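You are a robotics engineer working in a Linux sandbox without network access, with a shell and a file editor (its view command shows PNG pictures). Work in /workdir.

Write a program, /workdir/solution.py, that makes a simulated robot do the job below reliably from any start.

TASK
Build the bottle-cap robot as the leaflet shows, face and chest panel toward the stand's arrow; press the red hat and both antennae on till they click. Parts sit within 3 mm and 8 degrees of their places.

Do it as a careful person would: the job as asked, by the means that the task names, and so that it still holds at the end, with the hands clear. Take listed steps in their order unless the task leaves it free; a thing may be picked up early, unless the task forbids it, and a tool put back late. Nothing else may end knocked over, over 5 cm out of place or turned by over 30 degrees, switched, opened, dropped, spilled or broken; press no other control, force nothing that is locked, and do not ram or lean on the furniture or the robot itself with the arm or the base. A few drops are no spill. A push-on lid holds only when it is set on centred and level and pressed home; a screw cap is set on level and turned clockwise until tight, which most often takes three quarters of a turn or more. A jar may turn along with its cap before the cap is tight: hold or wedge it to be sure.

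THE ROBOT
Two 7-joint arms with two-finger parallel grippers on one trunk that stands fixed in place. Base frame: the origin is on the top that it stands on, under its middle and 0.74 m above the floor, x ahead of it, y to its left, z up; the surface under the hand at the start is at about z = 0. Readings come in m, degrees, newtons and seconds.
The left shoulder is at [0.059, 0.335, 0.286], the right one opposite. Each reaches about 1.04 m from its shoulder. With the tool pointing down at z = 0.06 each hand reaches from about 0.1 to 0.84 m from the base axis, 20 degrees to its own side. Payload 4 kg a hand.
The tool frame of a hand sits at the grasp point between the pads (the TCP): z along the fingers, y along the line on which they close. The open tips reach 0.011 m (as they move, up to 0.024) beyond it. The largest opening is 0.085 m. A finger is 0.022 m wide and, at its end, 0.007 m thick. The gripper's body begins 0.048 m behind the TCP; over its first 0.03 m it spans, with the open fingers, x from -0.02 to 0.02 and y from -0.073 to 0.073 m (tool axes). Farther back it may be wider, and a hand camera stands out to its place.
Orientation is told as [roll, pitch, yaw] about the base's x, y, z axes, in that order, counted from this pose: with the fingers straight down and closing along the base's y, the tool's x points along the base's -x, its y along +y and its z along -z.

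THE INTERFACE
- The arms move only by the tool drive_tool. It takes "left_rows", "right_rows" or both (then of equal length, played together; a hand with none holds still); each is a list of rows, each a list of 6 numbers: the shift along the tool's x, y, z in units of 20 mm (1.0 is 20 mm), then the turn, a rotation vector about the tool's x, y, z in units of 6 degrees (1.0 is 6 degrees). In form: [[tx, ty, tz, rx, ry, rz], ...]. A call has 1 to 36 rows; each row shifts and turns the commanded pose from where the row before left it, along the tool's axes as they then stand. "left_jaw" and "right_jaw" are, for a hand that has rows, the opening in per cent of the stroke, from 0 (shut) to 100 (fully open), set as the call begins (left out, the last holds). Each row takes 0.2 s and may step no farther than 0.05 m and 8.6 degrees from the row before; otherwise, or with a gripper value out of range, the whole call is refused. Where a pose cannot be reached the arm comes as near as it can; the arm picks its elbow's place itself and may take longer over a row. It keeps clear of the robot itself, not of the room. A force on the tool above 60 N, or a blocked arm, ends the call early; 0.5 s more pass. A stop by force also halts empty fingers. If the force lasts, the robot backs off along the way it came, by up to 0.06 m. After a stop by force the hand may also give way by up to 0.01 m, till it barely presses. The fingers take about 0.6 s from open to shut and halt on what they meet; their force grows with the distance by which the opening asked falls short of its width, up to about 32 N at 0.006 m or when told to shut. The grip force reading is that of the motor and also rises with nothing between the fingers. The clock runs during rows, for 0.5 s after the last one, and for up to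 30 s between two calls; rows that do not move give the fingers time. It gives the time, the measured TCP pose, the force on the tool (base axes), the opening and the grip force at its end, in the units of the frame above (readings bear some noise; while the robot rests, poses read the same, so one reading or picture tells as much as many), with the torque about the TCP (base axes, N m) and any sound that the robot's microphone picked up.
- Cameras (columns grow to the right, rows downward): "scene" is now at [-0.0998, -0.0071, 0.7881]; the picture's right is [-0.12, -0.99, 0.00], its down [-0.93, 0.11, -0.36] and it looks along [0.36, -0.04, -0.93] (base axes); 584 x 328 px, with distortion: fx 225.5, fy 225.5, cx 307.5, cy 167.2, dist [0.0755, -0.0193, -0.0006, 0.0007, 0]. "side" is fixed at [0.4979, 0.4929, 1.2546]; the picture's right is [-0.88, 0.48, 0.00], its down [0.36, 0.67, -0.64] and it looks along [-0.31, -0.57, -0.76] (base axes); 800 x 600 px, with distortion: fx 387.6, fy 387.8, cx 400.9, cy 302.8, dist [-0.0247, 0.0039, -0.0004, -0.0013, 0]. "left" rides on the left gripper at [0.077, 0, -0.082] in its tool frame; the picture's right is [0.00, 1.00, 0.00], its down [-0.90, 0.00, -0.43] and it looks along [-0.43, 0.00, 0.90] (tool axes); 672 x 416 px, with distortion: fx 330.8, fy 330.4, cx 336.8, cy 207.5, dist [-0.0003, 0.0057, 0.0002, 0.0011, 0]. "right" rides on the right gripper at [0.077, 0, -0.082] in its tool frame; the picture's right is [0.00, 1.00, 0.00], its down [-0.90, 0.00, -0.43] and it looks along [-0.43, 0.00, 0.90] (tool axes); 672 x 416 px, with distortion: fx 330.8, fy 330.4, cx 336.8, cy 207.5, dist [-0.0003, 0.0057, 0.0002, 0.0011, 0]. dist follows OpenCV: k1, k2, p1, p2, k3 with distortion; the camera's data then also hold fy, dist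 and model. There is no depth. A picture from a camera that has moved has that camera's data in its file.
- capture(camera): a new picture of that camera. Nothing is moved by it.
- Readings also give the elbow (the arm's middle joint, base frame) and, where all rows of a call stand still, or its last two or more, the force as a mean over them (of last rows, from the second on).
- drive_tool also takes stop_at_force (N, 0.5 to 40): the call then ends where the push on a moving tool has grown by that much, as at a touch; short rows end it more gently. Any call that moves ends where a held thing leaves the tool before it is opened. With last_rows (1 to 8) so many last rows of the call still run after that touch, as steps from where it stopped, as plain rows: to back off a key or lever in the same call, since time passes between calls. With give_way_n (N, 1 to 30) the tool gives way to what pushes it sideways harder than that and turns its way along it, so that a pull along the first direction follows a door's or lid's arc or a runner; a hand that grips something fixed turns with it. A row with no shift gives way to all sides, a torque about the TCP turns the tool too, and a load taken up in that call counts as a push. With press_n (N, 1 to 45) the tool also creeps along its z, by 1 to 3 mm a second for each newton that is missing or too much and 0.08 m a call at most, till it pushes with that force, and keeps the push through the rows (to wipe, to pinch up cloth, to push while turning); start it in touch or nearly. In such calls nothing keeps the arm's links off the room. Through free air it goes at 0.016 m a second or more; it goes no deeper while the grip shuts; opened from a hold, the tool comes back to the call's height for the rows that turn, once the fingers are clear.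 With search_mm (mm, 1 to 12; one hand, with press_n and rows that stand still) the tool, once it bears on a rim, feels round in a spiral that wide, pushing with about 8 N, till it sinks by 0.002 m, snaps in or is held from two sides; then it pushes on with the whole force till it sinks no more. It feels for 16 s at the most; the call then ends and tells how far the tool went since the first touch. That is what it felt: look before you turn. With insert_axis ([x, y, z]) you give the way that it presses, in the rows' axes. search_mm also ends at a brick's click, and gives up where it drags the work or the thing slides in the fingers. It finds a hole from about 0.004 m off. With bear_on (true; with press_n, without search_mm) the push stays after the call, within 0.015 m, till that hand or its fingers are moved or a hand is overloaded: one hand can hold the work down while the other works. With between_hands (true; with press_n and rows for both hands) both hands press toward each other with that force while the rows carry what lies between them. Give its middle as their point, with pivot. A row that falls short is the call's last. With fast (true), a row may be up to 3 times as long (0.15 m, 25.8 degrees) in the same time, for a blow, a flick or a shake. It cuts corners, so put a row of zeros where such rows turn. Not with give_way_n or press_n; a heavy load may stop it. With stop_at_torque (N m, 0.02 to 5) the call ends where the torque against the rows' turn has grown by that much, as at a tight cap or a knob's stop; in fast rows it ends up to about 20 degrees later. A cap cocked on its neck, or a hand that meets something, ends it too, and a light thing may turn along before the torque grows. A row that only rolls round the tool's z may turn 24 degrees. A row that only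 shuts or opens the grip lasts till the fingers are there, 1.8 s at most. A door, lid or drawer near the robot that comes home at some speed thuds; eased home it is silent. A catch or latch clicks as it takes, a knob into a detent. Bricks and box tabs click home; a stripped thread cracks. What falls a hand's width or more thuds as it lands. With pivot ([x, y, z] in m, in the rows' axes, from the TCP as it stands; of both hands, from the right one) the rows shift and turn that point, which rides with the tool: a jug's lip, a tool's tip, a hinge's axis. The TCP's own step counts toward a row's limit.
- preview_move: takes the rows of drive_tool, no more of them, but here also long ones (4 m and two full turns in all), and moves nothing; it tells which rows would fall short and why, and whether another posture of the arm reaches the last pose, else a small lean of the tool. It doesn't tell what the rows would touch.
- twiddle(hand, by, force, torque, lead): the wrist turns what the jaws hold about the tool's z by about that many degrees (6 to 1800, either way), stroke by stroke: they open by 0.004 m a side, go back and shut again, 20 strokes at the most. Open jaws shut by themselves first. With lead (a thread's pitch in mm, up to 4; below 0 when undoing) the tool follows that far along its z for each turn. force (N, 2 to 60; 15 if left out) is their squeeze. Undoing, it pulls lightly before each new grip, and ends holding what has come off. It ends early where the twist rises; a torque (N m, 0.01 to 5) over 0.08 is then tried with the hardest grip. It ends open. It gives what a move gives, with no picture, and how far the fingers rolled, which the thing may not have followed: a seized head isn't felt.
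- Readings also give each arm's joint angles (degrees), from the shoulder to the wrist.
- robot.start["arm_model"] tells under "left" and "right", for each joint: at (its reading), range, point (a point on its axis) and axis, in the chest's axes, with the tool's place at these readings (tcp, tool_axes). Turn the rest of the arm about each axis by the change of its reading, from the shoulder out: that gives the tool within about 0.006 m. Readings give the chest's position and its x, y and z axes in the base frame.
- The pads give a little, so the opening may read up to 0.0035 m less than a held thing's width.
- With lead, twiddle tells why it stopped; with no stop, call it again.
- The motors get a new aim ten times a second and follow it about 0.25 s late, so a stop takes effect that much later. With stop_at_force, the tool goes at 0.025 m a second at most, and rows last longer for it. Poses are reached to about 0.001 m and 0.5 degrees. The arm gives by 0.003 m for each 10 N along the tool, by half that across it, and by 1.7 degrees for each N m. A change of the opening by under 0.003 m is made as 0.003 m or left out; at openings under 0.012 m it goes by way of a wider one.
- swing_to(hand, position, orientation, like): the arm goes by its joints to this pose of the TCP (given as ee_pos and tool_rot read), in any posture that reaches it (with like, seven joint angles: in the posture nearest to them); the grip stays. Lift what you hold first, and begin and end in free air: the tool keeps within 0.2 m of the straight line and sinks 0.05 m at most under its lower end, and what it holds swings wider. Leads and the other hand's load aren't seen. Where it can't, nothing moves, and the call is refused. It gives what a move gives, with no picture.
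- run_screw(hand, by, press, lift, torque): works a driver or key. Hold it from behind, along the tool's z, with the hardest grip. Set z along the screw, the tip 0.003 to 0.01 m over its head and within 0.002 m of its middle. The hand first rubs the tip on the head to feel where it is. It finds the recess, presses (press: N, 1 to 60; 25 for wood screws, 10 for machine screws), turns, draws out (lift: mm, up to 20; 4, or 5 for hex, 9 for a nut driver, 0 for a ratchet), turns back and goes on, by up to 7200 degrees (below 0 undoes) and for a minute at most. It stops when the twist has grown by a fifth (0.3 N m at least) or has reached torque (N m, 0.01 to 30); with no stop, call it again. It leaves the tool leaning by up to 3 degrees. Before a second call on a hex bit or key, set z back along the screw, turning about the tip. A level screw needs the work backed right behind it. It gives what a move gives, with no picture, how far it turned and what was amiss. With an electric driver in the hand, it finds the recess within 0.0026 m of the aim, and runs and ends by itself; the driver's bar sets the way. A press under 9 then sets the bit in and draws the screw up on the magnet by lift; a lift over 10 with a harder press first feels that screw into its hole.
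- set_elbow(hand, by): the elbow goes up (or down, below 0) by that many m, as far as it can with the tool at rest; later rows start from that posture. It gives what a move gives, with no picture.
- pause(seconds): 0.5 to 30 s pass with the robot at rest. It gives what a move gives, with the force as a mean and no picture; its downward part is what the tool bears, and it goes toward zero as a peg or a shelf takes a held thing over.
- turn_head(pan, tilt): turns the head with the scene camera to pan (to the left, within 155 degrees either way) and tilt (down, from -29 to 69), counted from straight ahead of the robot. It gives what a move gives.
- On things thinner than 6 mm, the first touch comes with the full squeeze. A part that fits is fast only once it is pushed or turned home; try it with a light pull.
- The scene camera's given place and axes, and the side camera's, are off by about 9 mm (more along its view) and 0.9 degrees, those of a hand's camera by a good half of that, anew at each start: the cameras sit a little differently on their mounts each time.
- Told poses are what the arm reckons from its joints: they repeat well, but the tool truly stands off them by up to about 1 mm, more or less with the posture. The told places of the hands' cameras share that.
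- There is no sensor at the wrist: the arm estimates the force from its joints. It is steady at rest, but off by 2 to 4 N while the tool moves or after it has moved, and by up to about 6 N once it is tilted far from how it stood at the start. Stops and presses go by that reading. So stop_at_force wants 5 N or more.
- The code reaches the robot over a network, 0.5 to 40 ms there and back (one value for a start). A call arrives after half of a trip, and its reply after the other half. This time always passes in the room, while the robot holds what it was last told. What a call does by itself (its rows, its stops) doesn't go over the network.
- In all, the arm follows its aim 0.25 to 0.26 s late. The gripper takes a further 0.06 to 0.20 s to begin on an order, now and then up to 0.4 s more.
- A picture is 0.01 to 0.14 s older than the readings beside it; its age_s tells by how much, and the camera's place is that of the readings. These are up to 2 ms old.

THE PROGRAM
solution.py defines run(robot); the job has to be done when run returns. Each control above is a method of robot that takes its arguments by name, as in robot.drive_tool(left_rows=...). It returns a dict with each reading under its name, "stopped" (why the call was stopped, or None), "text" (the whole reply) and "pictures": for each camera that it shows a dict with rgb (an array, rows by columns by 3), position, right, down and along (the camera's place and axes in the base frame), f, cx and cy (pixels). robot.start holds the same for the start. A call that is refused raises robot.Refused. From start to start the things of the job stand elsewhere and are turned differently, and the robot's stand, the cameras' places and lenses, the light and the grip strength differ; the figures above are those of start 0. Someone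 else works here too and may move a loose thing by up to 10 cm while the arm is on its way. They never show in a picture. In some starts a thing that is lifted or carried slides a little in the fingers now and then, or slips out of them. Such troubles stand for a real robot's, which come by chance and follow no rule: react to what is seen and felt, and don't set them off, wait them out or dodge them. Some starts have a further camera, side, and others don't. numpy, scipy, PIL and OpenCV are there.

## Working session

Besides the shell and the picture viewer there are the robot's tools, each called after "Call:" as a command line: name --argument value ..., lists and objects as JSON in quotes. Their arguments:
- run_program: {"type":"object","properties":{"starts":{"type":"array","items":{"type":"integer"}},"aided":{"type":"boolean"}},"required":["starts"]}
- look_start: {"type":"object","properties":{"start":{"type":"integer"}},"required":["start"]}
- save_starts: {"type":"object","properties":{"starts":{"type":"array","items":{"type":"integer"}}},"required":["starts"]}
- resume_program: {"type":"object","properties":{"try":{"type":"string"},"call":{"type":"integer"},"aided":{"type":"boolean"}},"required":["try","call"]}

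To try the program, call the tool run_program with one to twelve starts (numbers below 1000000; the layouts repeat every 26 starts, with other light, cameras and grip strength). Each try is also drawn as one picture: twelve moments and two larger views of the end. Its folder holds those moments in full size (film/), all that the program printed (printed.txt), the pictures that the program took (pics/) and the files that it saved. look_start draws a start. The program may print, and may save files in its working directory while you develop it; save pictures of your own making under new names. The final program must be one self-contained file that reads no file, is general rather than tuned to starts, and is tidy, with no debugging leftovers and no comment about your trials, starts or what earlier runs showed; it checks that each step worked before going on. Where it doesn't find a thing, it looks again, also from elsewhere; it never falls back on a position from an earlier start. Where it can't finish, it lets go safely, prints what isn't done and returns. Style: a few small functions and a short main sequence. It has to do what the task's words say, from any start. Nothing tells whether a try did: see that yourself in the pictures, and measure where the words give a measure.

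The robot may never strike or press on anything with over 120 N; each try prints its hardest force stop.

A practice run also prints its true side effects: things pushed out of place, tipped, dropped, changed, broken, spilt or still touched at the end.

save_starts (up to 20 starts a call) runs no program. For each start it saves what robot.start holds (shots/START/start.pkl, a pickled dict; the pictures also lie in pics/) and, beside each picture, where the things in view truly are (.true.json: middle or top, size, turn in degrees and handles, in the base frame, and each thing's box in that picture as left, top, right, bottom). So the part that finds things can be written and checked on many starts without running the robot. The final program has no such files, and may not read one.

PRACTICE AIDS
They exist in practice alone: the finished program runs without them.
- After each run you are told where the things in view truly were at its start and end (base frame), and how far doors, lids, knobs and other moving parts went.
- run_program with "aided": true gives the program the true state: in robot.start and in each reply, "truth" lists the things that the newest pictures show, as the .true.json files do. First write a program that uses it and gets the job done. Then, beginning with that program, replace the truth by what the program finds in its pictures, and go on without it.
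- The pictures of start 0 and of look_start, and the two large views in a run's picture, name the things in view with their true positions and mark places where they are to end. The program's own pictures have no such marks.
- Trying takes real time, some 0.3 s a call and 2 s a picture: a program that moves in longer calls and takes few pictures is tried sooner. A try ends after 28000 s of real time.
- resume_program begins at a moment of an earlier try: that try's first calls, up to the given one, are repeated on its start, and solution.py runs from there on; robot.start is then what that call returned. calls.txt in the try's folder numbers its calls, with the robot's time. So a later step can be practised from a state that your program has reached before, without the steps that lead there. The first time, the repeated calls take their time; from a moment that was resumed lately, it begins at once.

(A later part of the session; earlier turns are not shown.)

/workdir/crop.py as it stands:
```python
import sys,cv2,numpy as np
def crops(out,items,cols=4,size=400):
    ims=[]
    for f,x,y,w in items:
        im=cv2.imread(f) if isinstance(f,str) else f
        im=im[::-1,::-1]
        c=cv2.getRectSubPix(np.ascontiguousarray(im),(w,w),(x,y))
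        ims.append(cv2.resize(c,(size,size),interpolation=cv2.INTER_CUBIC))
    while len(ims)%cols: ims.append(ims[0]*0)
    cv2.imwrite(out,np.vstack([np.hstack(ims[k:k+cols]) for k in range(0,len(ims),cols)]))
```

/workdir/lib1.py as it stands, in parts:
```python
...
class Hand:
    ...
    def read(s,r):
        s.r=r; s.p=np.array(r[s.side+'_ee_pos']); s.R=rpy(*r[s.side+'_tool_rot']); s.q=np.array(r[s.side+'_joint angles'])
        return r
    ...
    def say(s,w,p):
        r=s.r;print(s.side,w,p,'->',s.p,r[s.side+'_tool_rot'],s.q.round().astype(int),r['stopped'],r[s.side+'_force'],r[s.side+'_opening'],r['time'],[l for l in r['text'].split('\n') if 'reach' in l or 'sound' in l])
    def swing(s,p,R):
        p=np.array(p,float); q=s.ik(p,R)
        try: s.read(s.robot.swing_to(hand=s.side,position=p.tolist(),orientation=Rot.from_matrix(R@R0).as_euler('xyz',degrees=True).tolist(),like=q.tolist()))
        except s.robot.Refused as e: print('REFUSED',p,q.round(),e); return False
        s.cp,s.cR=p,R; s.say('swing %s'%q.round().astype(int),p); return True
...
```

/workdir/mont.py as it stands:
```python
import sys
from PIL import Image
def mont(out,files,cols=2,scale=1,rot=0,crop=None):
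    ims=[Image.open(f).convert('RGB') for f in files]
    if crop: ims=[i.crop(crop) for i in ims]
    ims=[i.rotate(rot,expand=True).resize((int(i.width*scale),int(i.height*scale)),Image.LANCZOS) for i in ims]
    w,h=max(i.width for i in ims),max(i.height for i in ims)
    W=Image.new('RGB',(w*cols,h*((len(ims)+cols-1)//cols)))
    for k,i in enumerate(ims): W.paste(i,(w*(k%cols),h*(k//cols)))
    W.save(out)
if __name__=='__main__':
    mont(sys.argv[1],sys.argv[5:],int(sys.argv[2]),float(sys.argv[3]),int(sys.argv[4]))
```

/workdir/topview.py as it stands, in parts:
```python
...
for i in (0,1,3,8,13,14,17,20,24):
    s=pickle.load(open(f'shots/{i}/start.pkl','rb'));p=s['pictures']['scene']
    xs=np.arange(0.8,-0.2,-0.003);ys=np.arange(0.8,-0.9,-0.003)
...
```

View /workdir/v/a.png

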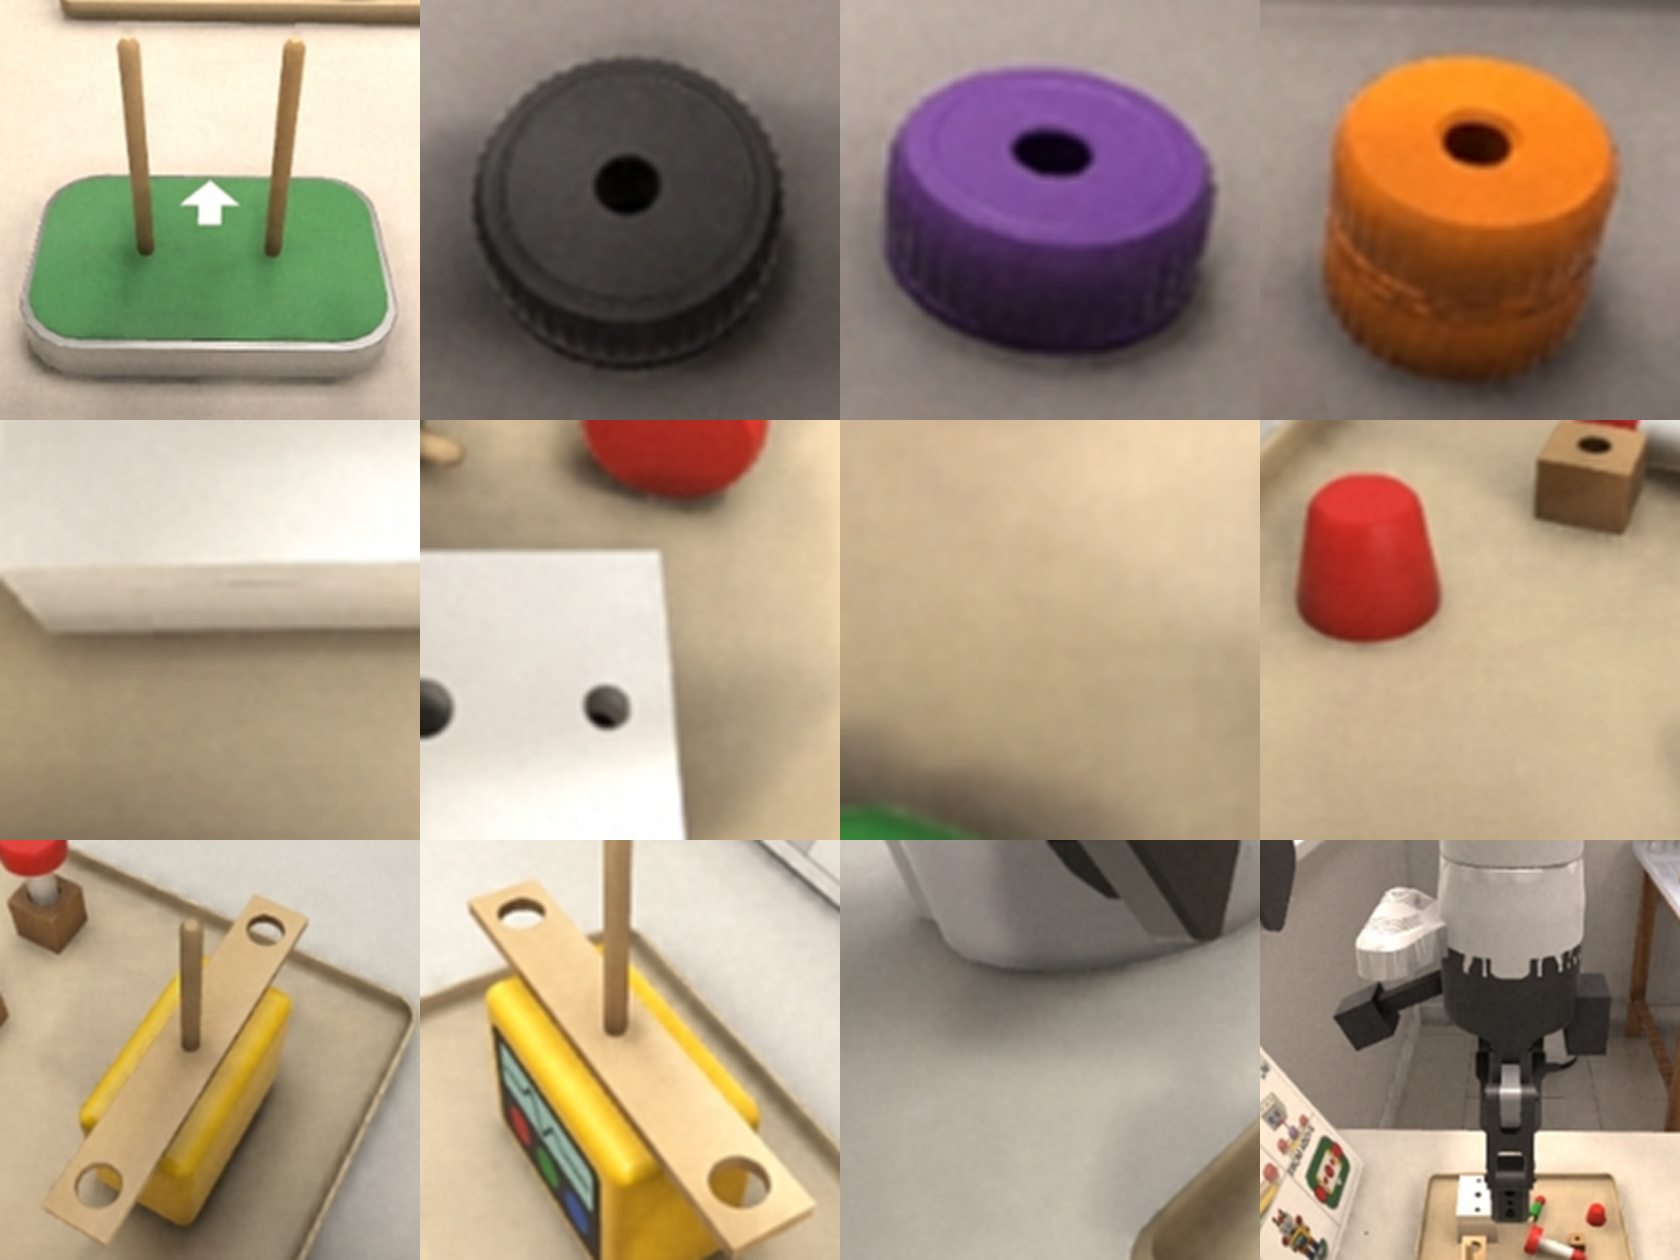

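```bash
cd /workdir
cat > vis0.py <<'E'
import numpy as np, cv2
from scipy.spatial import ConvexHull
from scipy.spatial.transform import Rotation
np.set_printoptions(suppress=True,precision=4,linewidth=200)
MM=1e-3
def unit(v): return v/np.linalg.norm(v,axis=-1,keepdims=True)
def turn(axis,deg): return Rotation.from_euler(axis,deg,degrees=True).as_matrix()
def pose(R=np.eye(3),p=(0,0,0)):
    T=np.eye(4);T[:3,:3],T[:3,3]=R,p;return T
def apply(T,P): return np.asarray(P)@T[:3,:3].T+T[:3,3]
inv=np.linalg.inv
def lathe(*profile,x=0,y=0,n=24):
    a=np.arange(n)*2*np.pi/n
    k=2/(1+np.cos(np.pi/n))
    return np.vstack([np.c_[x+k*r*np.cos(a),y+k*r*np.sin(a),np.full(n,z)] for r,z in profile])
def slab(w,d,z0,z1,corner=0,x=0,y=0):
    a=np.radians([q+k for q in (0,90,180,270) for k in (np.linspace(0,90,7) if corner else [45])])
    sx=np.repeat([1,-1,-1,1],len(a)//4); sy=np.repeat([1,1,-1,-1],len(a)//4)
    o=np.c_[x+sx*(w/2-corner)+corner*np.cos(a),y+sy*(d/2-corner)+corner*np.sin(a)]
    return np.vstack([np.c_[o,np.full(len(o),z)] for z in (z0,z1)])
def patch(outline,z):
    o=np.asarray(outline,float)[:,:2]
    return np.vstack([np.c_[o,np.full(len(o),z+0.02)],[*o.mean(0),z+0.1]])
def spot(r,z,x=0,y=0): return patch(lathe((r,0),x=x,y=y,n=16),z)
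def ball(r,z): return lathe(*[(r*np.sin(a),z+r*np.cos(a)) for a in np.linspace(0.15,np.pi-0.15,10)],n=20)

class Shape:
    def __init__(self,*solids,pitch=2.5):
        planes,edges,self.src=[],[],[];off=0
        self.solids=[p*MM for _,p in solids]; self.colours=[c for c,_ in solids]
        for k,(colour,pts) in enumerate(solids):
            h=ConvexHull(pts); eq=h.equations
            planes.append(np.unique(eq.round(6),axis=0)*[1,1,1,MM])
            for f,(tri,nb) in enumerate(zip(h.simplices,h.neighbors)):
                for c,g in enumerate(nb):
                    if g>f and eq[f,:3]@eq[g,:3]<1-1e-7:
                        i,j=np.delete(tri,c); L=np.linalg.norm(pts[j]-pts[i]); n=max(1,round(L/pitch))
                        for lam in (np.arange(n)+.5)/n:
                            edges.append([*(pts[i]+lam*(pts[j]-pts[i]))*MM,*(pts[j]-pts[i])/L,*eq[f,:3],*eq[g,:3],k,L/n])
                            self.src.append((off+i,off+j,lam))
            off+=len(pts)
        self.planes=np.vstack(planes); self.first=np.cumsum([0]+[len(p) for p in planes[:-1]])
        e=np.array(edges); self.P,self.T,self.N1,self.N2,self.solid=e[:,:3],e[:,3:6],e[:,6:9],e[:,9:12],e[:,12].astype(int)
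        self.len=e[:,13]
        self.sharp=(self.N1*self.N2).sum(1)<0.5
    def hides(self,eye,P,grow=0):
        den=(P-eye)@self.planes[:,:3].T; t=-(self.planes[:,:3]@eye+self.planes[:,3]-grow)/np.where(np.abs(den)<1e-12,1e-12,den)
        a=np.maximum.reduceat(np.where(den<=-1e-12,t,0),self.first,axis=1); b=np.minimum.reduceat(np.where(den>-1e-12,t,1),self.first,axis=1)
        return ((b-a)>0.004).any(1)
    def outline(self,eye):
        f1,f2=((eye-self.P)*self.N1).sum(1)>0,((eye-self.P)*self.N2).sum(1)>0
        i=np.flatnonzero((f1!=f2)|(f1&self.sharp))
        i=i[~self.hides(eye,self.P[i],-0.00003)]
        return i,(f1!=f2)[i]

HUES={'red':(0,12,.5),'orange':(25,10,.55),'yellow':(46,8,.6),'green':(125,28,.3),'blue':(221,14,.45),'purple':(277,20,.33),'wood':(32,14,.25)}
def ramp(v,a,b): return np.clip((v-a)/(b-a),0,1)
class Shot:
    def __init__(self,pic,tool,mount):
        K=np.array([[pic['f'],0,pic['cx']],[0,pic['fy'],pic['cy']],[0,0,1]])
        self.K=K; self.tool=tool; self.mount=mount
        self.told=pose(np.array([pic['right'],pic['down'],pic['along']]).T,pic['position'])
        U,_,V=np.linalg.svd(self.told[:3,:3]); self.told[:3,:3]=U@V
        h,w=pic['rgb'].shape[:2]
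        mx,my=cv2.initUndistortRectifyMap(K,np.array(pic['dist'],float),None,K,(w,h),cv2.CV_32FC1)
        self.rgb=cv2.remap(pic['rgb'].astype(np.float32),mx,my,cv2.INTER_CUBIC,borderMode=cv2.BORDER_REPLICATE)
        sm=np.clip(cv2.GaussianBlur(self.rgb,(0,0),0.7),1,255)
        H,S,V=cv2.split(cv2.cvtColor(sm,cv2.COLOR_RGB2HSV))
        m=(S<np.percentile(S,50))&(V>np.percentile(V,60))&(V<250)
        white=np.median(sm[m],axis=0) if m.sum()>100 else np.array([200.,200,200])
        H,S,V=cv2.split(cv2.cvtColor((sm/white).astype(np.float32),cv2.COLOR_RGB2HSV))
        self.maps={c:ramp(np.abs((H-h0+180)%360-180),dh+6,dh-2)*ramp(S,s-.12,s+.03) for c,(h0,dh,s) in HUES.items()}
        self.maps['white']=ramp(S,.28,.12)*ramp(V,.3,.5); self.maps['black']=ramp(V,.55,.3)
        self.maps['any']=np.full_like(V,.5)
        self.blinds=[]
    @property
    def cam(self): return self.told@self.mount[0]
    def pixels(self,P):
        c=apply(inv(self.cam),P); return c[...,:2]/np.maximum(c[...,2:],1e-3)*np.diag(self.K)[:2]+self.K[:2,2]
def sample(img,uv):
    uv=uv.astype(np.float32); return cv2.remap(img,uv[...,0],uv[...,1],cv2.INTER_LINEAR,borderMode=cv2.BORDER_REPLICATE)

def match(shape,T,shot,reach,others=()):
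    eye=shot.cam[:3,3]
    i,rim=shape.outline(apply(inv(T),eye)); P=apply(T,shape.P[i]); uv=shot.pixels(P)
    h,w=shot.rgb.shape[:2]
    ok=(uv>3).all(1)&(uv<[w-4,h-4]).all(1)
    for s,S,grow in list(shot.blinds)+list(others): ok&=~s.hides(apply(inv(S),eye),apply(inv(S),P),grow)
    i,rim,P,uv=i[ok],rim[ok],P[ok],uv[ok]
    if len(i)<3: return None
    t=shot.pixels(P+shape.T[i]@T[:3,:3].T*1e-4)-uv; tl=np.linalg.norm(t,axis=1)*10*shape.len[i]; t=unit(t); n=t[:,::-1]*[1,-1]
    out=shot.pixels(P+unit(shape.N1[i]+shape.N2[i])@T[:3,:3].T*1e-4)-uv
    n*=np.where((out*n).sum(1)<0,-1,1)[:,None]
    s=np.arange(-reach-2,reach+2.1,.5); line=uv[:,None]+s[:,None]*n[:,None]
    prof=sum(sample(shot.rgb,line+k*t[:,None]) for k in (-1,0,1))/3
    g=np.linalg.norm(prof[:,5:-3]-prof[:,3:-5],axis=2)
    mem=np.zeros(line.shape[:2]); cols=np.array(shape.colours)[shape.solid[i]]
    for c in set(cols): mem[cols==c]=sample(shot.maps[c],line[cols==c])
    like=(.15+mem[:,:-8])*np.where(rim[:,None],1.25-mem[:,8:],.25+mem[:,8:])
    peak=np.zeros_like(g,bool); peak[:,1:-1]=(g[:,1:-1]>=g[:,:-2])&(g[:,1:-1]>g[:,2:])
    score=np.sqrt(g)*like*peak*np.exp(-.5*(s[4:-4]/(.8*reach))**2)
    k=np.clip(score.argmax(1),1,g.shape[1]-2); r=np.arange(len(k))
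    a,b,c=g[r,k-1],g[r,k],g[r,k+1]
    d=s[4:-4][k]+.25*np.clip((a-c)/np.minimum(a-2*b+c,-1e-6),-2,2)
    wt=ramp(b,3,14)*ramp(like[r,k],0,.6)*(score[r,k]>0)*np.where(rim,1,.4)
    return dict(i=i,P=P,n=n,at=uv+d[:,None]*n,d=d,w=wt,size=np.minimum(tl/3,1),rim=rim)

def nudge(T,x,centre):
    R=Rotation.from_rotvec(x[3:]).as_matrix(); return pose(R@T[:3,:3],R@(T[:3,3]-centre)+centre+x[:3])
def draw(shot,things,scale=1):
    im=cv2.resize(np.clip(shot.rgb,0,255).astype(np.uint8),None,fx=scale,fy=scale,interpolation=cv2.INTER_CUBIC)[...,::-1].copy()
    for shape,T in things:
        i,rim=shape.outline(apply(inv(T),shot.cam[:3,3]))
        for u,v in (shot.pixels(apply(T,shape.P[i]))+.5)*scale-.5: cv2.circle(im,(int(round(u)),int(round(v))),1 if scale>2 else 0,(255,255,0),-1)
    return im
E
cat > geo.py <<'E'
from vis0 import *
import pickle
R0=np.diag([-1.,1.,-1.])
def load(run,side,mount):
    out=[]
    for tag,r in pickle.load(open(f'runs/{run}/{side}.pkl','rb')):
        s=Shot(r['pictures'][side],pose(turn('xyz',r[side+'_tool_rot'])@R0,r[side+'_ee_pos']),mount); s.tag=tag; s.r=r; s.side=side; s.opening=r[side+'_opening']; out.append(s)
    return out
def fingers(op):
    h=op*500; tip=24-13*(op/0.085)**2.5
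    S=[]
    for s in (1,-1):
        S.append(('black',np.array([[x,s*(h+y),tip+z] for x in (-11,11) for y,z in ((0,0),(7,0),(0,-45),(14,-15),(18,-45))],float)))
        S.append(('black',np.array([[x,s*y,z] for x in (-19,19) for y,z in ((h+2,tip-40),(h+26,tip-40),(0,-48),(0,-90),(50+h*.55,-80),(50+h*.55,-60))],float)))
    return Shape(*S,pitch=4)
def joint(jobs,shots,calib,free,reaches=(12,8,5,3,2,2),verbose=True):
    """jobs: list of dict(f=model fn, d=dims dict, T=pose, sig=6 sigmas, tags)"""
    mounts=[]
    for s in shots:
        if not any(s.mount is m for m in mounts): mounts.append(s.mount)
    for j in jobs: j.setdefault('T0',j['T'].copy())
    for it,reach in enumerate(reaches):
        keys=[(k,n) for k,j in enumerate(jobs) for n in (j['d'] if free and reach<=5 else [])]
        N=6*len(jobs)+6*len(mounts)+len(keys); A=np.zeros((N,N)); B=np.zeros(N); res={}
        shapes=[Shape(*j['f'](**j['d'])) for j in jobs]
        for k,(j,sh) in enumerate(zip(jobs,shapes)):
            base=np.vstack([p for _,p in j['f'](**j['d'])]); src=np.array(sh.src); I,J,L=src[:,0].astype(int),src[:,1].astype(int),src[:,2:]
            dP={}
            for kk,n in keys:
                if kk==k:
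                    dv=(np.vstack([p for _,p in j['f'](**{**j['d'],n:j['d'][n]+.01})])-base)/.01*MM; dP[n]=dv[I]*(1-L)+dv[J]*L
            for s in shots:
                if s.tag not in j['tags']: continue
                m=match(sh,j['T'],s,reach,[(o,q['T'],0.0005) for o,q in zip(shapes,jobs) if q is not j])
                if m is None: continue
                P=m['P']; uv=s.pixels(P); G=np.stack([((s.pixels(P+e*1e-5)-uv)*m['n']).sum(1)/1e-5 for e in np.eye(3)],1)
                Jm=np.zeros((len(P),N)); Jm[:,6*k:6*k+6]=np.c_[G,np.cross(P-j['T'][:3,3],G)]
                mi=6*len(jobs)+6*[s.mount is q for q in mounts].index(True); Gc=G@s.cam[:3,:3]; Pc=apply(inv(s.cam),P)
                Jm[:,mi:mi+6]=-np.c_[Gc,np.cross(Pc,Gc)]
                for n in dP: Jm[:,6*len(jobs)+6*len(mounts)+keys.index((k,n))]=(dP[n][m['i']]@j['T'][:3,:3].T*G).sum(1)
                w=m['w']*m['size']/(1+(m['d']/(reach/3))**2)
                A+=Jm.T@(Jm*w[:,None]); B+=Jm.T@(w*m['d']); res.setdefault(k,[]).append(np.sqrt((w*m['d']**2).sum()/w.sum()))
            e=np.r_[j['T0'][:3,3]-j['T'][:3,3],Rotation.from_matrix(j['T0'][:3,:3]@j['T'][:3,:3].T).as_rotvec()]; iw=1/np.array(j['sig'])**2
            A[6*k:6*k+6,6*k:6*k+6]+=np.diag(iw); B[6*k:6*k+6]+=iw*e
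        o=6*len(jobs)
        for q in mounts:
            A[o:o+6,o:o+6]+=np.diag(1/np.array([.005]*3+[.01]*3 if calib else [1e-7]*6)**2); o+=6
        A[o:,o:]+=np.eye(len(keys))*1.0
        x=np.linalg.solve(A,B)
        for k,j in enumerate(jobs): j['T']=nudge(j['T'],x[6*k:6*k+6],j['T'][:3,3])
        o=6*len(jobs)
        for q in mounts: q[0]=q[0]@nudge(np.eye(4),x[o:o+6],np.zeros(3)); o+=6
        for (k,n),v in zip(keys,x[o:]): jobs[k]['d'][n]+=v
    if verbose:
        for k,j in enumerate(jobs): print(j['f'].__name__,j['T'][:3,3],Rotation.from_matrix(j['T'][:3,:3]).as_euler('xyz',degrees=True).round(1),{n:round(float(v),2) for n,v in j['d'].items()},np.round(res.get(k,[]),2))
        if calib:
            for q in mounts: print('mount',q[0][:3,3]*1000,Rotation.from_matrix(q[0][:3,:3]).as_rotvec(degrees=True))
FLAT=[.02,.02,1e-4,1e-4,1e-4,.3]
def show(jobs,shots,out,w=160,cols=4,size=450):
    ims=[]
    for j,s in shots:
        sh=Shape(*j['f'](**j['d'])); c=s.pixels(apply(j['T'],np.vstack(sh.solids))); ww=np.ptp(c,axis=0).max()*1.15; c=(c.max(0)+c.min(0))/2
        sc=size/ww; im=draw(s,[(sh,j['T'])],sc); ims.append(cv2.getRectSubPix(im,(size,size),tuple(map(float,np.round(c*sc))))[::-1,::-1])
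    while len(ims)%cols: ims.append(ims[0]*0)
    cv2.imwrite(out,np.vstack([np.hstack(ims[k:k+cols]) for k in range(0,len(ims),cols)]))
E
cat > g1.py <<'E'
from geo import *
mL,mR=[np.eye(4)],[np.eye(4)]
L=load('007_start0','left',mL);R=load('007_start0','right',mR)
for s in L+R: s.blinds=[(fingers(s.opening),s.tool,0.004)]
print([(i,s.tag) for i,s in enumerate(R)])
def stand(gw,gd,gc,h,sp,r,top,a0,a1,a2,aw,bw):
    return [('any',slab(124,80,0,h-.6,gc+2)),('green',slab(gw,gd,h-.1,h,gc)),*[('wood',lathe((r,h),(r,top-3),(r*.6,top-.4),x=x,n=12)) for x in (-sp,sp)],
      ('white',patch([(-bw,-a0),(bw,-a0),(bw,-a1),(-bw,-a1)],h)),('white',patch([(-aw,-a1),(aw,-a1),(0,-a2)],h))]
j=dict(f=stand,d=dict(gw=119,gd=75,gc=18,h=18,sp=21,r=3,top=102,a0=11,a1=22,a2=35,aw=10,bw=4),T=pose(p=(0.308,0.037,0)),sig=FLAT,tags=['stand'])
joint([j],L+R,True,False,(16,12,10,8,6,5,5))
joint([j],L+R,True,True,(5,5,4,3,3,2,2,2))
show([j],[(j,s) for s in (L[0],L[1],L[3],L[5],R[0],R[1],R[3],R[5])],'v/a.png')
pickle.dump((mL,mR),open('mounts0.pkl','wb'))
cv2.imwrite('v/b.png',np.hstack([draw(s,[(fingers(s.opening),s.tool)],1) for s in (R[-1],R[-3],R[-5])]))
E
time python3 g1.py
```

```text
[(0, 'stand'), (1, 'stand'), (2, 'stand'), (3, 'stand'), (4, 'stand'), (5, 'stand'), (6, 'body'), (7, 'body'), (8, 'body'), (9, 'body'), (10, 'body'), (11, 'body'), (12, 'head'), (13, 'head'), (14, 'head'), (15, 'parts'), (16, 'parts'), (17, 'parts'), (18, 'parts'), (19, 'arm'), (20, 'ant'), (21, 'shut'), (22, 'jaw15'), (23, 'jaw35'), (24, 'jaw50'), (25, 'jaw100')]
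stand [ 0.3072  0.0367 -0.0002] [-0.   0.   0.6] {'gw': 119.0, 'gd': 75.0, 'gc': 18.0, 'h': 18.0, 'sp': 21.0, 'r': 3.0, 'top': 102.0, 'a0': 11.0, 'a1': 22.0, 'a2': 35.0, 'aw': 10.0, 'bw': 4.0} [0.85 1.2  0.92 1.05 1.27 1.22 1.01 1.32 0.93 1.31 1.45 1.32]
mount [ -1.1738   1.9996 -10.1943] [ 0.2093 -0.2725 -0.8312]
mount [0.267  6.3432 2.4404] [-0.061  -0.5652 -0.651 ]
stand [ 0.3072  0.037  -0.    ] [-0.   0.   0.3] {'gw': 120.26, 'gd': 75.48, 'gc': 19.99, 'h': 16.31, 'sp': 22.45, 'r': 2.99, 'top': 101.08, 'a0': 12.37, 'a1': 22.58, 'a2': 36.02, 'aw': 11.43, 'bw': 4.19} [0.49 0.43 0.58 0.45 0.59 0.73 0.38 0.45 0.45 0.43 0.39 0.69]
mount [-2.7691 -3.6878 -9.0571] [-0.8387  0.0297 -0.8617]
mount [0.609  1.5527 4.0348] [-0.9856 -0.6901 -0.4031]
real	0m4.677s
user	0m3.991s
sys	0m0.960s
```

View /workdir/v/a.png

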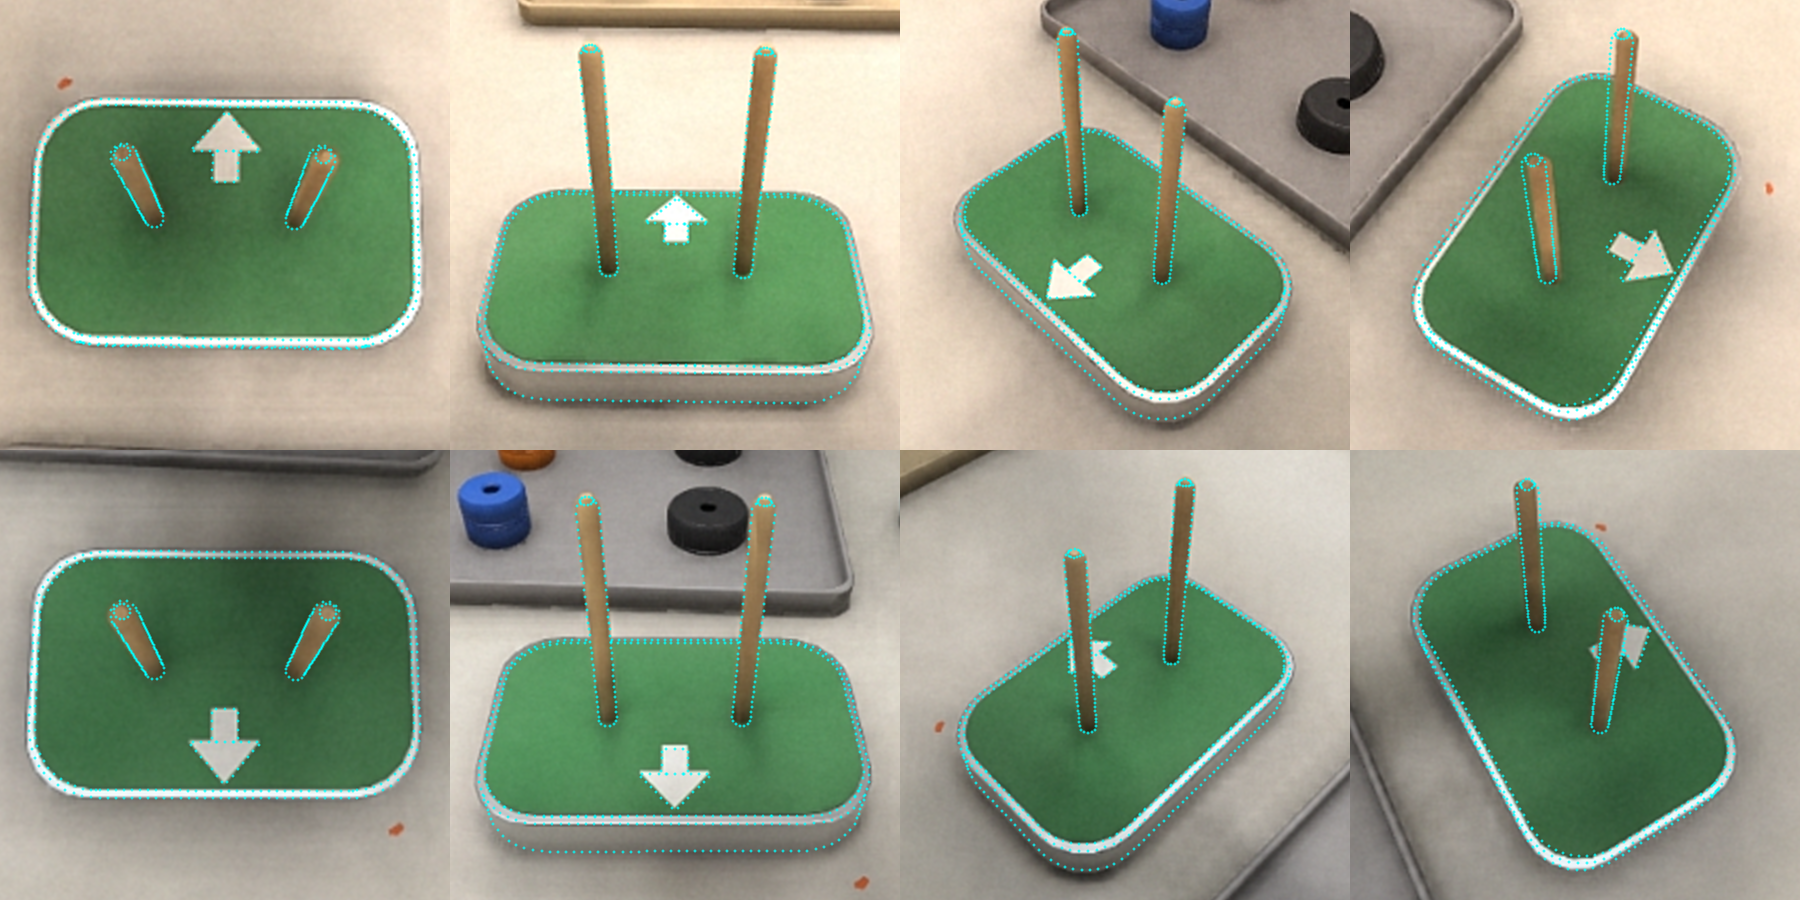

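```bash
cd /workdir; python3 - <<'E'
import re
s=open('vis0.py').read()
s=s.replace("def cam(self): return self.told@self.mount[0]","def cam(self): return self.told@self.mount[0]@self.fix")
s=s.replace("self.blinds=[]","self.blinds=[]; self.fix=np.eye(4)")
s=s.replace("i=np.flatnonzero((f1!=f2)|(f1&self.sharp))","i=np.flatnonzero(((f1!=f2)|(f1&self.sharp))&(np.array(self.colours)[self.solid]!='any'))")
open('vis0.py','w').write(s)
s=open('geo.py').read()
s=s.replace("    for j in jobs: j.setdefault","    shots=[s for s in shots if any(s.tag in j['tags'] for j in jobs)]\n    for j in jobs: j.setdefault")
s=s.replace("+len(keys); A=","+len(keys)+6*len(shots); A=")
s=s.replace("                for n in dP: Jm","                si=N-6*len(shots)+6*shots.index(s); Jm[:,si:si+6]=Jm[:,mi:mi+6]\n                for n in dP: Jm")
s=s.replace("        A[o:,o:]+=np.eye(len(keys))*1.0\n","""        A[o:o+len(keys),o:o+len(keys)]+=np.eye(len(keys))*1.0; o+=len(keys)
        for s in shots:
            iw=1/np.array([.0005]*3+[.002]*3)**2*PW; A[o:o+6,o:o+6]+=np.diag(iw); B[o:o+6]-=iw*np.r_[s.fix[:3,3],Rotation.from_matrix(s.fix[:3,:3]).as_rotvec()]; o+=6
""")
s=s.replace("jobs[k]['d'][n]+=v\n","jobs[k]['d'][n]+=v\n        o+=len(keys)\n        for s in shots: s.fix=s.fix@nudge(np.eye(4),x[o:o+6],np.zeros(3)); o+=6\n")
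s=s.replace("        if calib:\n","        if calib:\n            for s in shots: print(s.side,s.tag,(s.fix[:3,3]*1000).round(2),Rotation.from_matrix(s.fix[:3,:3]).as_rotvec(degrees=True).round(2),'shift at target',((apply(s.cam,[0,0,.22])-apply(s.told@s.mount[0],[0,0,.22]))*1000).round(2))\n")
s=s.replace("FLAT=","PW=1\nFLAT=")
open('geo.py','w').write(s)
s=open('g1.py').read()
s=s.replace("gw=119,gd=75,gc=18,h=18,sp=21,r=3,top=102,a0=11,a1=22,a2=35,aw=10,bw=4","gw=120,gd=76,gc=20,h=16,sp=22.5,r=3,top=102,a0=12.4,a1=22.6,a2=36,aw=11.4,bw=4.2").replace("(5,5,4,3,3,2,2,2)","(5,5,4,3,3,2,2,2,2,2,2,2)")
open('g1.py','w').write(s)
E
python3 g1.py | tail -16
```

```text
mount [0.2107 3.8168 3.9081] [-0.4105 -0.6005 -0.4216]
stand [0.3073 0.0369 0.    ] [-0.   0.   0.3] {'gw': 119.15, 'gd': 74.78, 'gc': 19.56, 'h': 16.25, 'sp': 22.17, 'r': 2.96, 'top': 101.98, 'a0': 12.03, 'a1': 22.1, 'a2': 35.53, 'aw': 11.39, 'bw': 4.13} [0.26 0.3  0.23 0.27 0.24 0.21 0.2  0.37 0.2  0.2  0.22 0.21]
left stand [ 0.16 -0.02 -0.41] [ 0.    0.04 -0.  ] shift at target [0.31 0.11 0.4 ]
left stand [-0.21 -0.25  0.2 ] [ 0.2  -0.   -0.01] shift at target [-0.25  0.59 -0.86]
left stand [-0.38  0.   -0.32] [-0.01 -0.06 -0.03] shift at target [0.1  0.62 0.31]
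left stand [-0.08 -0.06  0.19] [-0.   -0.09 -0.02] shift at target [ 0.24  0.36 -0.18]
left stand [-0.05  0.28  0.11] [-0.12 -0.01  0.04] shift at target [0.1  0.69 0.28]
left stand [0.57 0.05 0.24] [-0.08  0.13  0.02] shift at target [-0.18  1.14 -0.08]
right stand [-0.02 -0.14 -0.08] [-0.03 -0.06  0.01] shift at target [ 0.25 -0.05  0.08]
right stand [ 0.12 -0.28 -0.09] [ 0.16 -0.03 -0.  ] shift at target [-0.01 -0.7  -0.57]
right stand [ 0.24  0.09 -0.23] [-0.    0.05 -0.02] shift at target [ 0.01 -0.44  0.25]
right stand [ 0.12 -0.01 -0.19] [-0.01  0.07 -0.01] shift at target [ 0.34 -0.19  0.15]
right stand [-0.04  0.21  0.35] [-0.04  0.03 -0.  ] shift at target [ 0.07 -0.48 -0.13]
right stand [-0.41  0.13  0.25] [-0.09 -0.06  0.03] shift at target [ 0.13 -0.83 -0.02]
mount [-1.1934  0.1571 -7.0085] [ 0.0033 -0.2625 -0.6242]
mount [0.1707 4.5078 6.1655] [-0.2698 -0.5928 -0.4411]
```

```bash
cd /workdir; cat > g2.py <<'E'
from geo import *
mL,mR=pickle.load(open('mounts0.pkl','rb'))
L=load('007_start0','left',mL);R=load('007_start0','right',mR)
for s in L+R: s.blinds=[(fingers(s.opening),s.tool,0.004)]
def stand(gw,gd,gc,h,sp,r,top,a0,a1,a2,aw,bw):
    return [('any',slab(124,80,0,h-.6,gc+2)),('green',slab(gw,gd,h-.1,h,gc)),*[('wood',lathe((r,h),(r,top-3),(r*.6,top-.4),x=x,n=12)) for x in (-sp,sp)],
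      ('white',patch([(-bw,-a0),(bw,-a0),(bw,-a1),(-bw,-a1)],h)),('white',patch([(-aw,-a1),(aw,-a1),(0,-a2)],h))]
def mk(name,col):
    def f(r,h,hole): return [(col,lathe((r,0),(r,h-1),(r-1,h))),('black',spot(hole,h))]
    f.__name__=name; return f
def body(w,d,h,bw,bd,bt,hx,hr,r,top):
    return [('yellow',np.vstack([slab(w-5,d-5,0,h,1.5),slab(w,d,2.5,h-2.5,4)])),('wood',slab(bw,bd,h,bt)),('wood',lathe((r,bt),(r,top-3),(r*.6,top-.4),n=12)),
      *[('hole',spot(hr,bt,x)) for x in (-hx,hx)]]
def head(w,d,h,r,ax,ar): return [('white',slab(w,d,0,h)),('black',spot(r,h)),*[('black',spot(ar,h,x)) for x in (-ax,ax)]]
def hat(r0,r1,h): return [('red',lathe((r0,0),(r1,h-1.5),(r1-1.2,h)))]
def arm(r,z0,z1,sr,t1,tr): return [('red',lathe((r,z0),(r,z1-1),(r-1,z1))),('white',lathe((sr,t1),(sr,z0))),('red',lathe((sr,t1),(sr-.6,t1/2),(tr,1),(tr-1,0)))]
def antenna(pr,z0,r,z1,z2,r2,br,bz): return [('wood',lathe((pr*.6,0),(pr,1.5),(pr,z0),n=12)),('green',lathe((r,z0),(r,z1),(r2,z2))),('red',ball(br,bz))]
def tray(w,d,h,by,x1,x2,x3,x4,s1,h1,r1,s2,h2,r2):
    return [*[('wood',slab(s1,s1,4,h1,x=x,y=by)) for x in (x1,x2)],*[('wood',slab(s2,s2,4,h2,x=x,y=by)) for x in (x3,x4)],('black',spot(r1,h1,x2,by)),*[('black',spot(r2,h2,x,by)) for x in (x3,x4)]]
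for s in L+R: s.maps['hole']=s.maps['any']
def P(x,y,z,yaw,tilt=0): return pose(turn('z',yaw)@turn('y',tilt),(x,y,z))
LY=[.02,.02,.003,.1,.1,.3]
T=['body','head','parts','arm','ant']
J=[dict(f=stand,d=dict(gw=119.2,gd=75,gc=19.5,h=16.2,sp=22.1,r=3,top=102,a0=12,a1=22.1,a2=35.5,aw=11.4,bw=4.1),T=P(0.3073,0.037,0,0),sig=FLAT,tags=['stand']),
 dict(f=mk('wide','black'),d=dict(r=19,h=14,hole=3.75),T=P(.325,.244,.004,0),sig=FLAT,tags=['caps']),
 dict(f=mk('neck','purple'),d=dict(r=15,h=12,hole=3.75),T=P(.328,.334,.004,0),sig=FLAT,tags=['caps']),
 dict(f=mk('leg','orange'),d=dict(r=15,h=24,hole=3.75),T=P(.226,.232,.004,0),sig=FLAT,tags=['caps','legs']),
 dict(f=mk('leg','blue'),d=dict(r=15,h=24,hole=3.75),T=P(.224,.162,.004,0),sig=FLAT,tags=['caps','legs']),
 dict(f=body,d=dict(w=76,d=42,h=60,bw=132,bd=22,bt=64,hx=55,hr=7,r=3,top=126),T=P(.332,-.235,.004,-89),sig=FLAT,tags=['body']),
 dict(f=head,d=dict(w=60,d=42,h=40,r=3.75,ax=21,ar=2.6),T=P(.334,-.382,.004,-89),sig=FLAT,tags=T),
 dict(f=hat,d=dict(r0=11,r1=8,h=18),T=P(.206,-.387,.004,0),sig=FLAT,tags=T),
 dict(f=arm,d=dict(r=14,z0=50,z1=62,sr=5.5,t1=12,tr=3),T=P(.228,-.184,.004,0),sig=FLAT,tags=T),
 dict(f=arm,d=dict(r=14,z0=50,z1=62,sr=5.5,t1=12,tr=3),T=P(.252,-.336,.014,-20,80)@pose(p=(0,0,-.031)),sig=LY,tags=T),
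 dict(f=antenna,d=dict(pr=2.2,z0=8,r=6,z1=24,z2=31,r2=3,br=6,bz=35),T=P(.271,-.396,.010,-110,90)@pose(p=(0,0,-.0205)),sig=LY,tags=T),
 dict(f=tray,d=dict(w=300,d=210,h=14,by=-55,x1=-115,x2=-45,x3=10,x4=60,s1=24,h1=26,r1=7,s2=16,h2=16,r2=2.6),T=P(.284,-.298,0,-89),sig=[.001,.001,1e-5,1e-5,1e-5,.05],tags=T)]
if __name__=='__main__':
  joint(J,L+R,False,False,(8,6),False)
  joint(J,L+R,False,True,(5,5,5,5,4,3,3,2,2,2))
  show(J,[(J[1],L[7]),(J[2],L[8]),(J[3],L[9]),(J[5],R[6]),(J[5],R[11]),(J[6],R[12]),(J[7],R[17]),(J[8],R[19]),(J[9],R[15]),(J[10],R[16]),(J[10],R[13]),(J[11],R[18])],'v/a.png')
E
time python3 g2.py
```

```text
stand [0.3073 0.0369 0.    ] [-0.   0.   0.3] {'gw': 119.14, 'gd': 74.78, 'gc': 19.55, 'h': 16.26, 'sp': 22.17, 'r': 2.96, 'top': 101.98, 'a0': 12.03, 'a1': 22.1, 'a2': 35.52, 'aw': 11.39, 'bw': 4.13} [0.26 0.3  0.23 0.27 0.24 0.21 0.2  0.37 0.2  0.2  0.22 0.21]
wide [0.3256 0.2435 0.004 ] [-0.  -0.   0.4] {'r': 18.92, 'h': 13.44, 'hole': 3.88} [0.25 0.33 0.22]
neck [0.3286 0.3339 0.004 ] [-0.  -0.   1.7] {'r': 14.95, 'h': 11.44, 'hole': 3.7} [0.13 0.24 0.21]
leg [0.2259 0.2318 0.004 ] [ 0.  0. -1.] {'r': 15.04, 'h': 22.28, 'hole': 3.53} [0.26 0.27 0.35 0.35 0.31]
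leg [0.2235 0.1611 0.004 ] [ 0.  0. -7.] {'r': 15.01, 'h': 22.27, 'hole': 3.65} [0.24 0.26 0.33 0.42]
body [ 0.332 -0.235  0.004] [  0.   -0.  -89.1] {'w': 74.92, 'd': 41.12, 'h': 60.13, 'bw': 132.26, 'bd': 21.79, 'bt': 64.96, 'hx': 53.24, 'hr': 6.84, 'r': 2.98, 'top': 127.09} [0.23 0.33 0.37 0.26 0.27 0.21]
head [ 0.3342 -0.3827  0.004 ] [  0.    0.  -89.1] {'w': 60.2, 'd': 42.04, 'h': 39.77, 'r': 3.76, 'ax': 22.13, 'ar': 2.76} [0.24 0.27 0.23 0.18 0.16 0.15 0.22 0.19 0.2  0.18 0.2  0.38 0.2 ]
hat [ 0.2055 -0.3876  0.004 ] [-0.  -0.   5.6] {'r0': 11.06, 'r1': 8.13, 'h': 17.51} [0.17 0.15 0.16 0.12 0.13 0.12 0.12 0.14 0.18 0.11 0.22 0.14]
arm [ 0.2278 -0.1833  0.004 ] [-0.   0.  -3.7] {'r': 13.95, 'z0': 49.92, 'z1': 61.62, 'sr': 6.03, 't1': 12.0, 'tr': 3.0} [0.32 0.25 0.25 0.19 0.17 0.2  0.36 0.2  0.32]
arm [ 0.2225 -0.3271  0.008 ] [ -0.8  79.5 -18.3] {'r': 14.0, 'z0': 50.58, 'z1': 62.46, 'sr': 6.09, 't1': 15.43, 'tr': 3.57} [0.25 0.23 0.24 0.23 0.23 0.35 0.29 0.29 0.27 0.29 0.27 0.38 0.23 0.29 0.65]
antenna [ 0.2786 -0.3764  0.0097] [-85.6  88.6 164.7] {'pr': 2.1, 'z0': 8.57, 'r': 5.78, 'z1': 24.63, 'z2': 30.73, 'r2': 2.93, 'br': 5.85, 'bz': 35.85} [0.22 0.25 0.11 0.21 0.19 0.25 0.2  0.26 0.31 0.23 0.26 0.24 0.28]
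tray [ 0.284  -0.2977  0.    ] [  0.   -0.  -89.2] {'w': 300.0, 'd': 210.0, 'h': 14.0, 'by': -54.54, 'x1': -115.15, 'x2': -50.05, 'x3': 10.63, 'x4': 58.68, 's1': 23.32, 'h1': 27.63, 'r1': 6.34, 's2': 15.69, 'h2': 15.55, 'r2': 0.44} [0.48 0.36 0.34 0.32 0.33 0.4  0.52 0.43 0.37 0.32 0.48 0.59 0.33 0.38 0.34]
real	0m10.850s
user	0m16.688s
sys	0m0.892s
```

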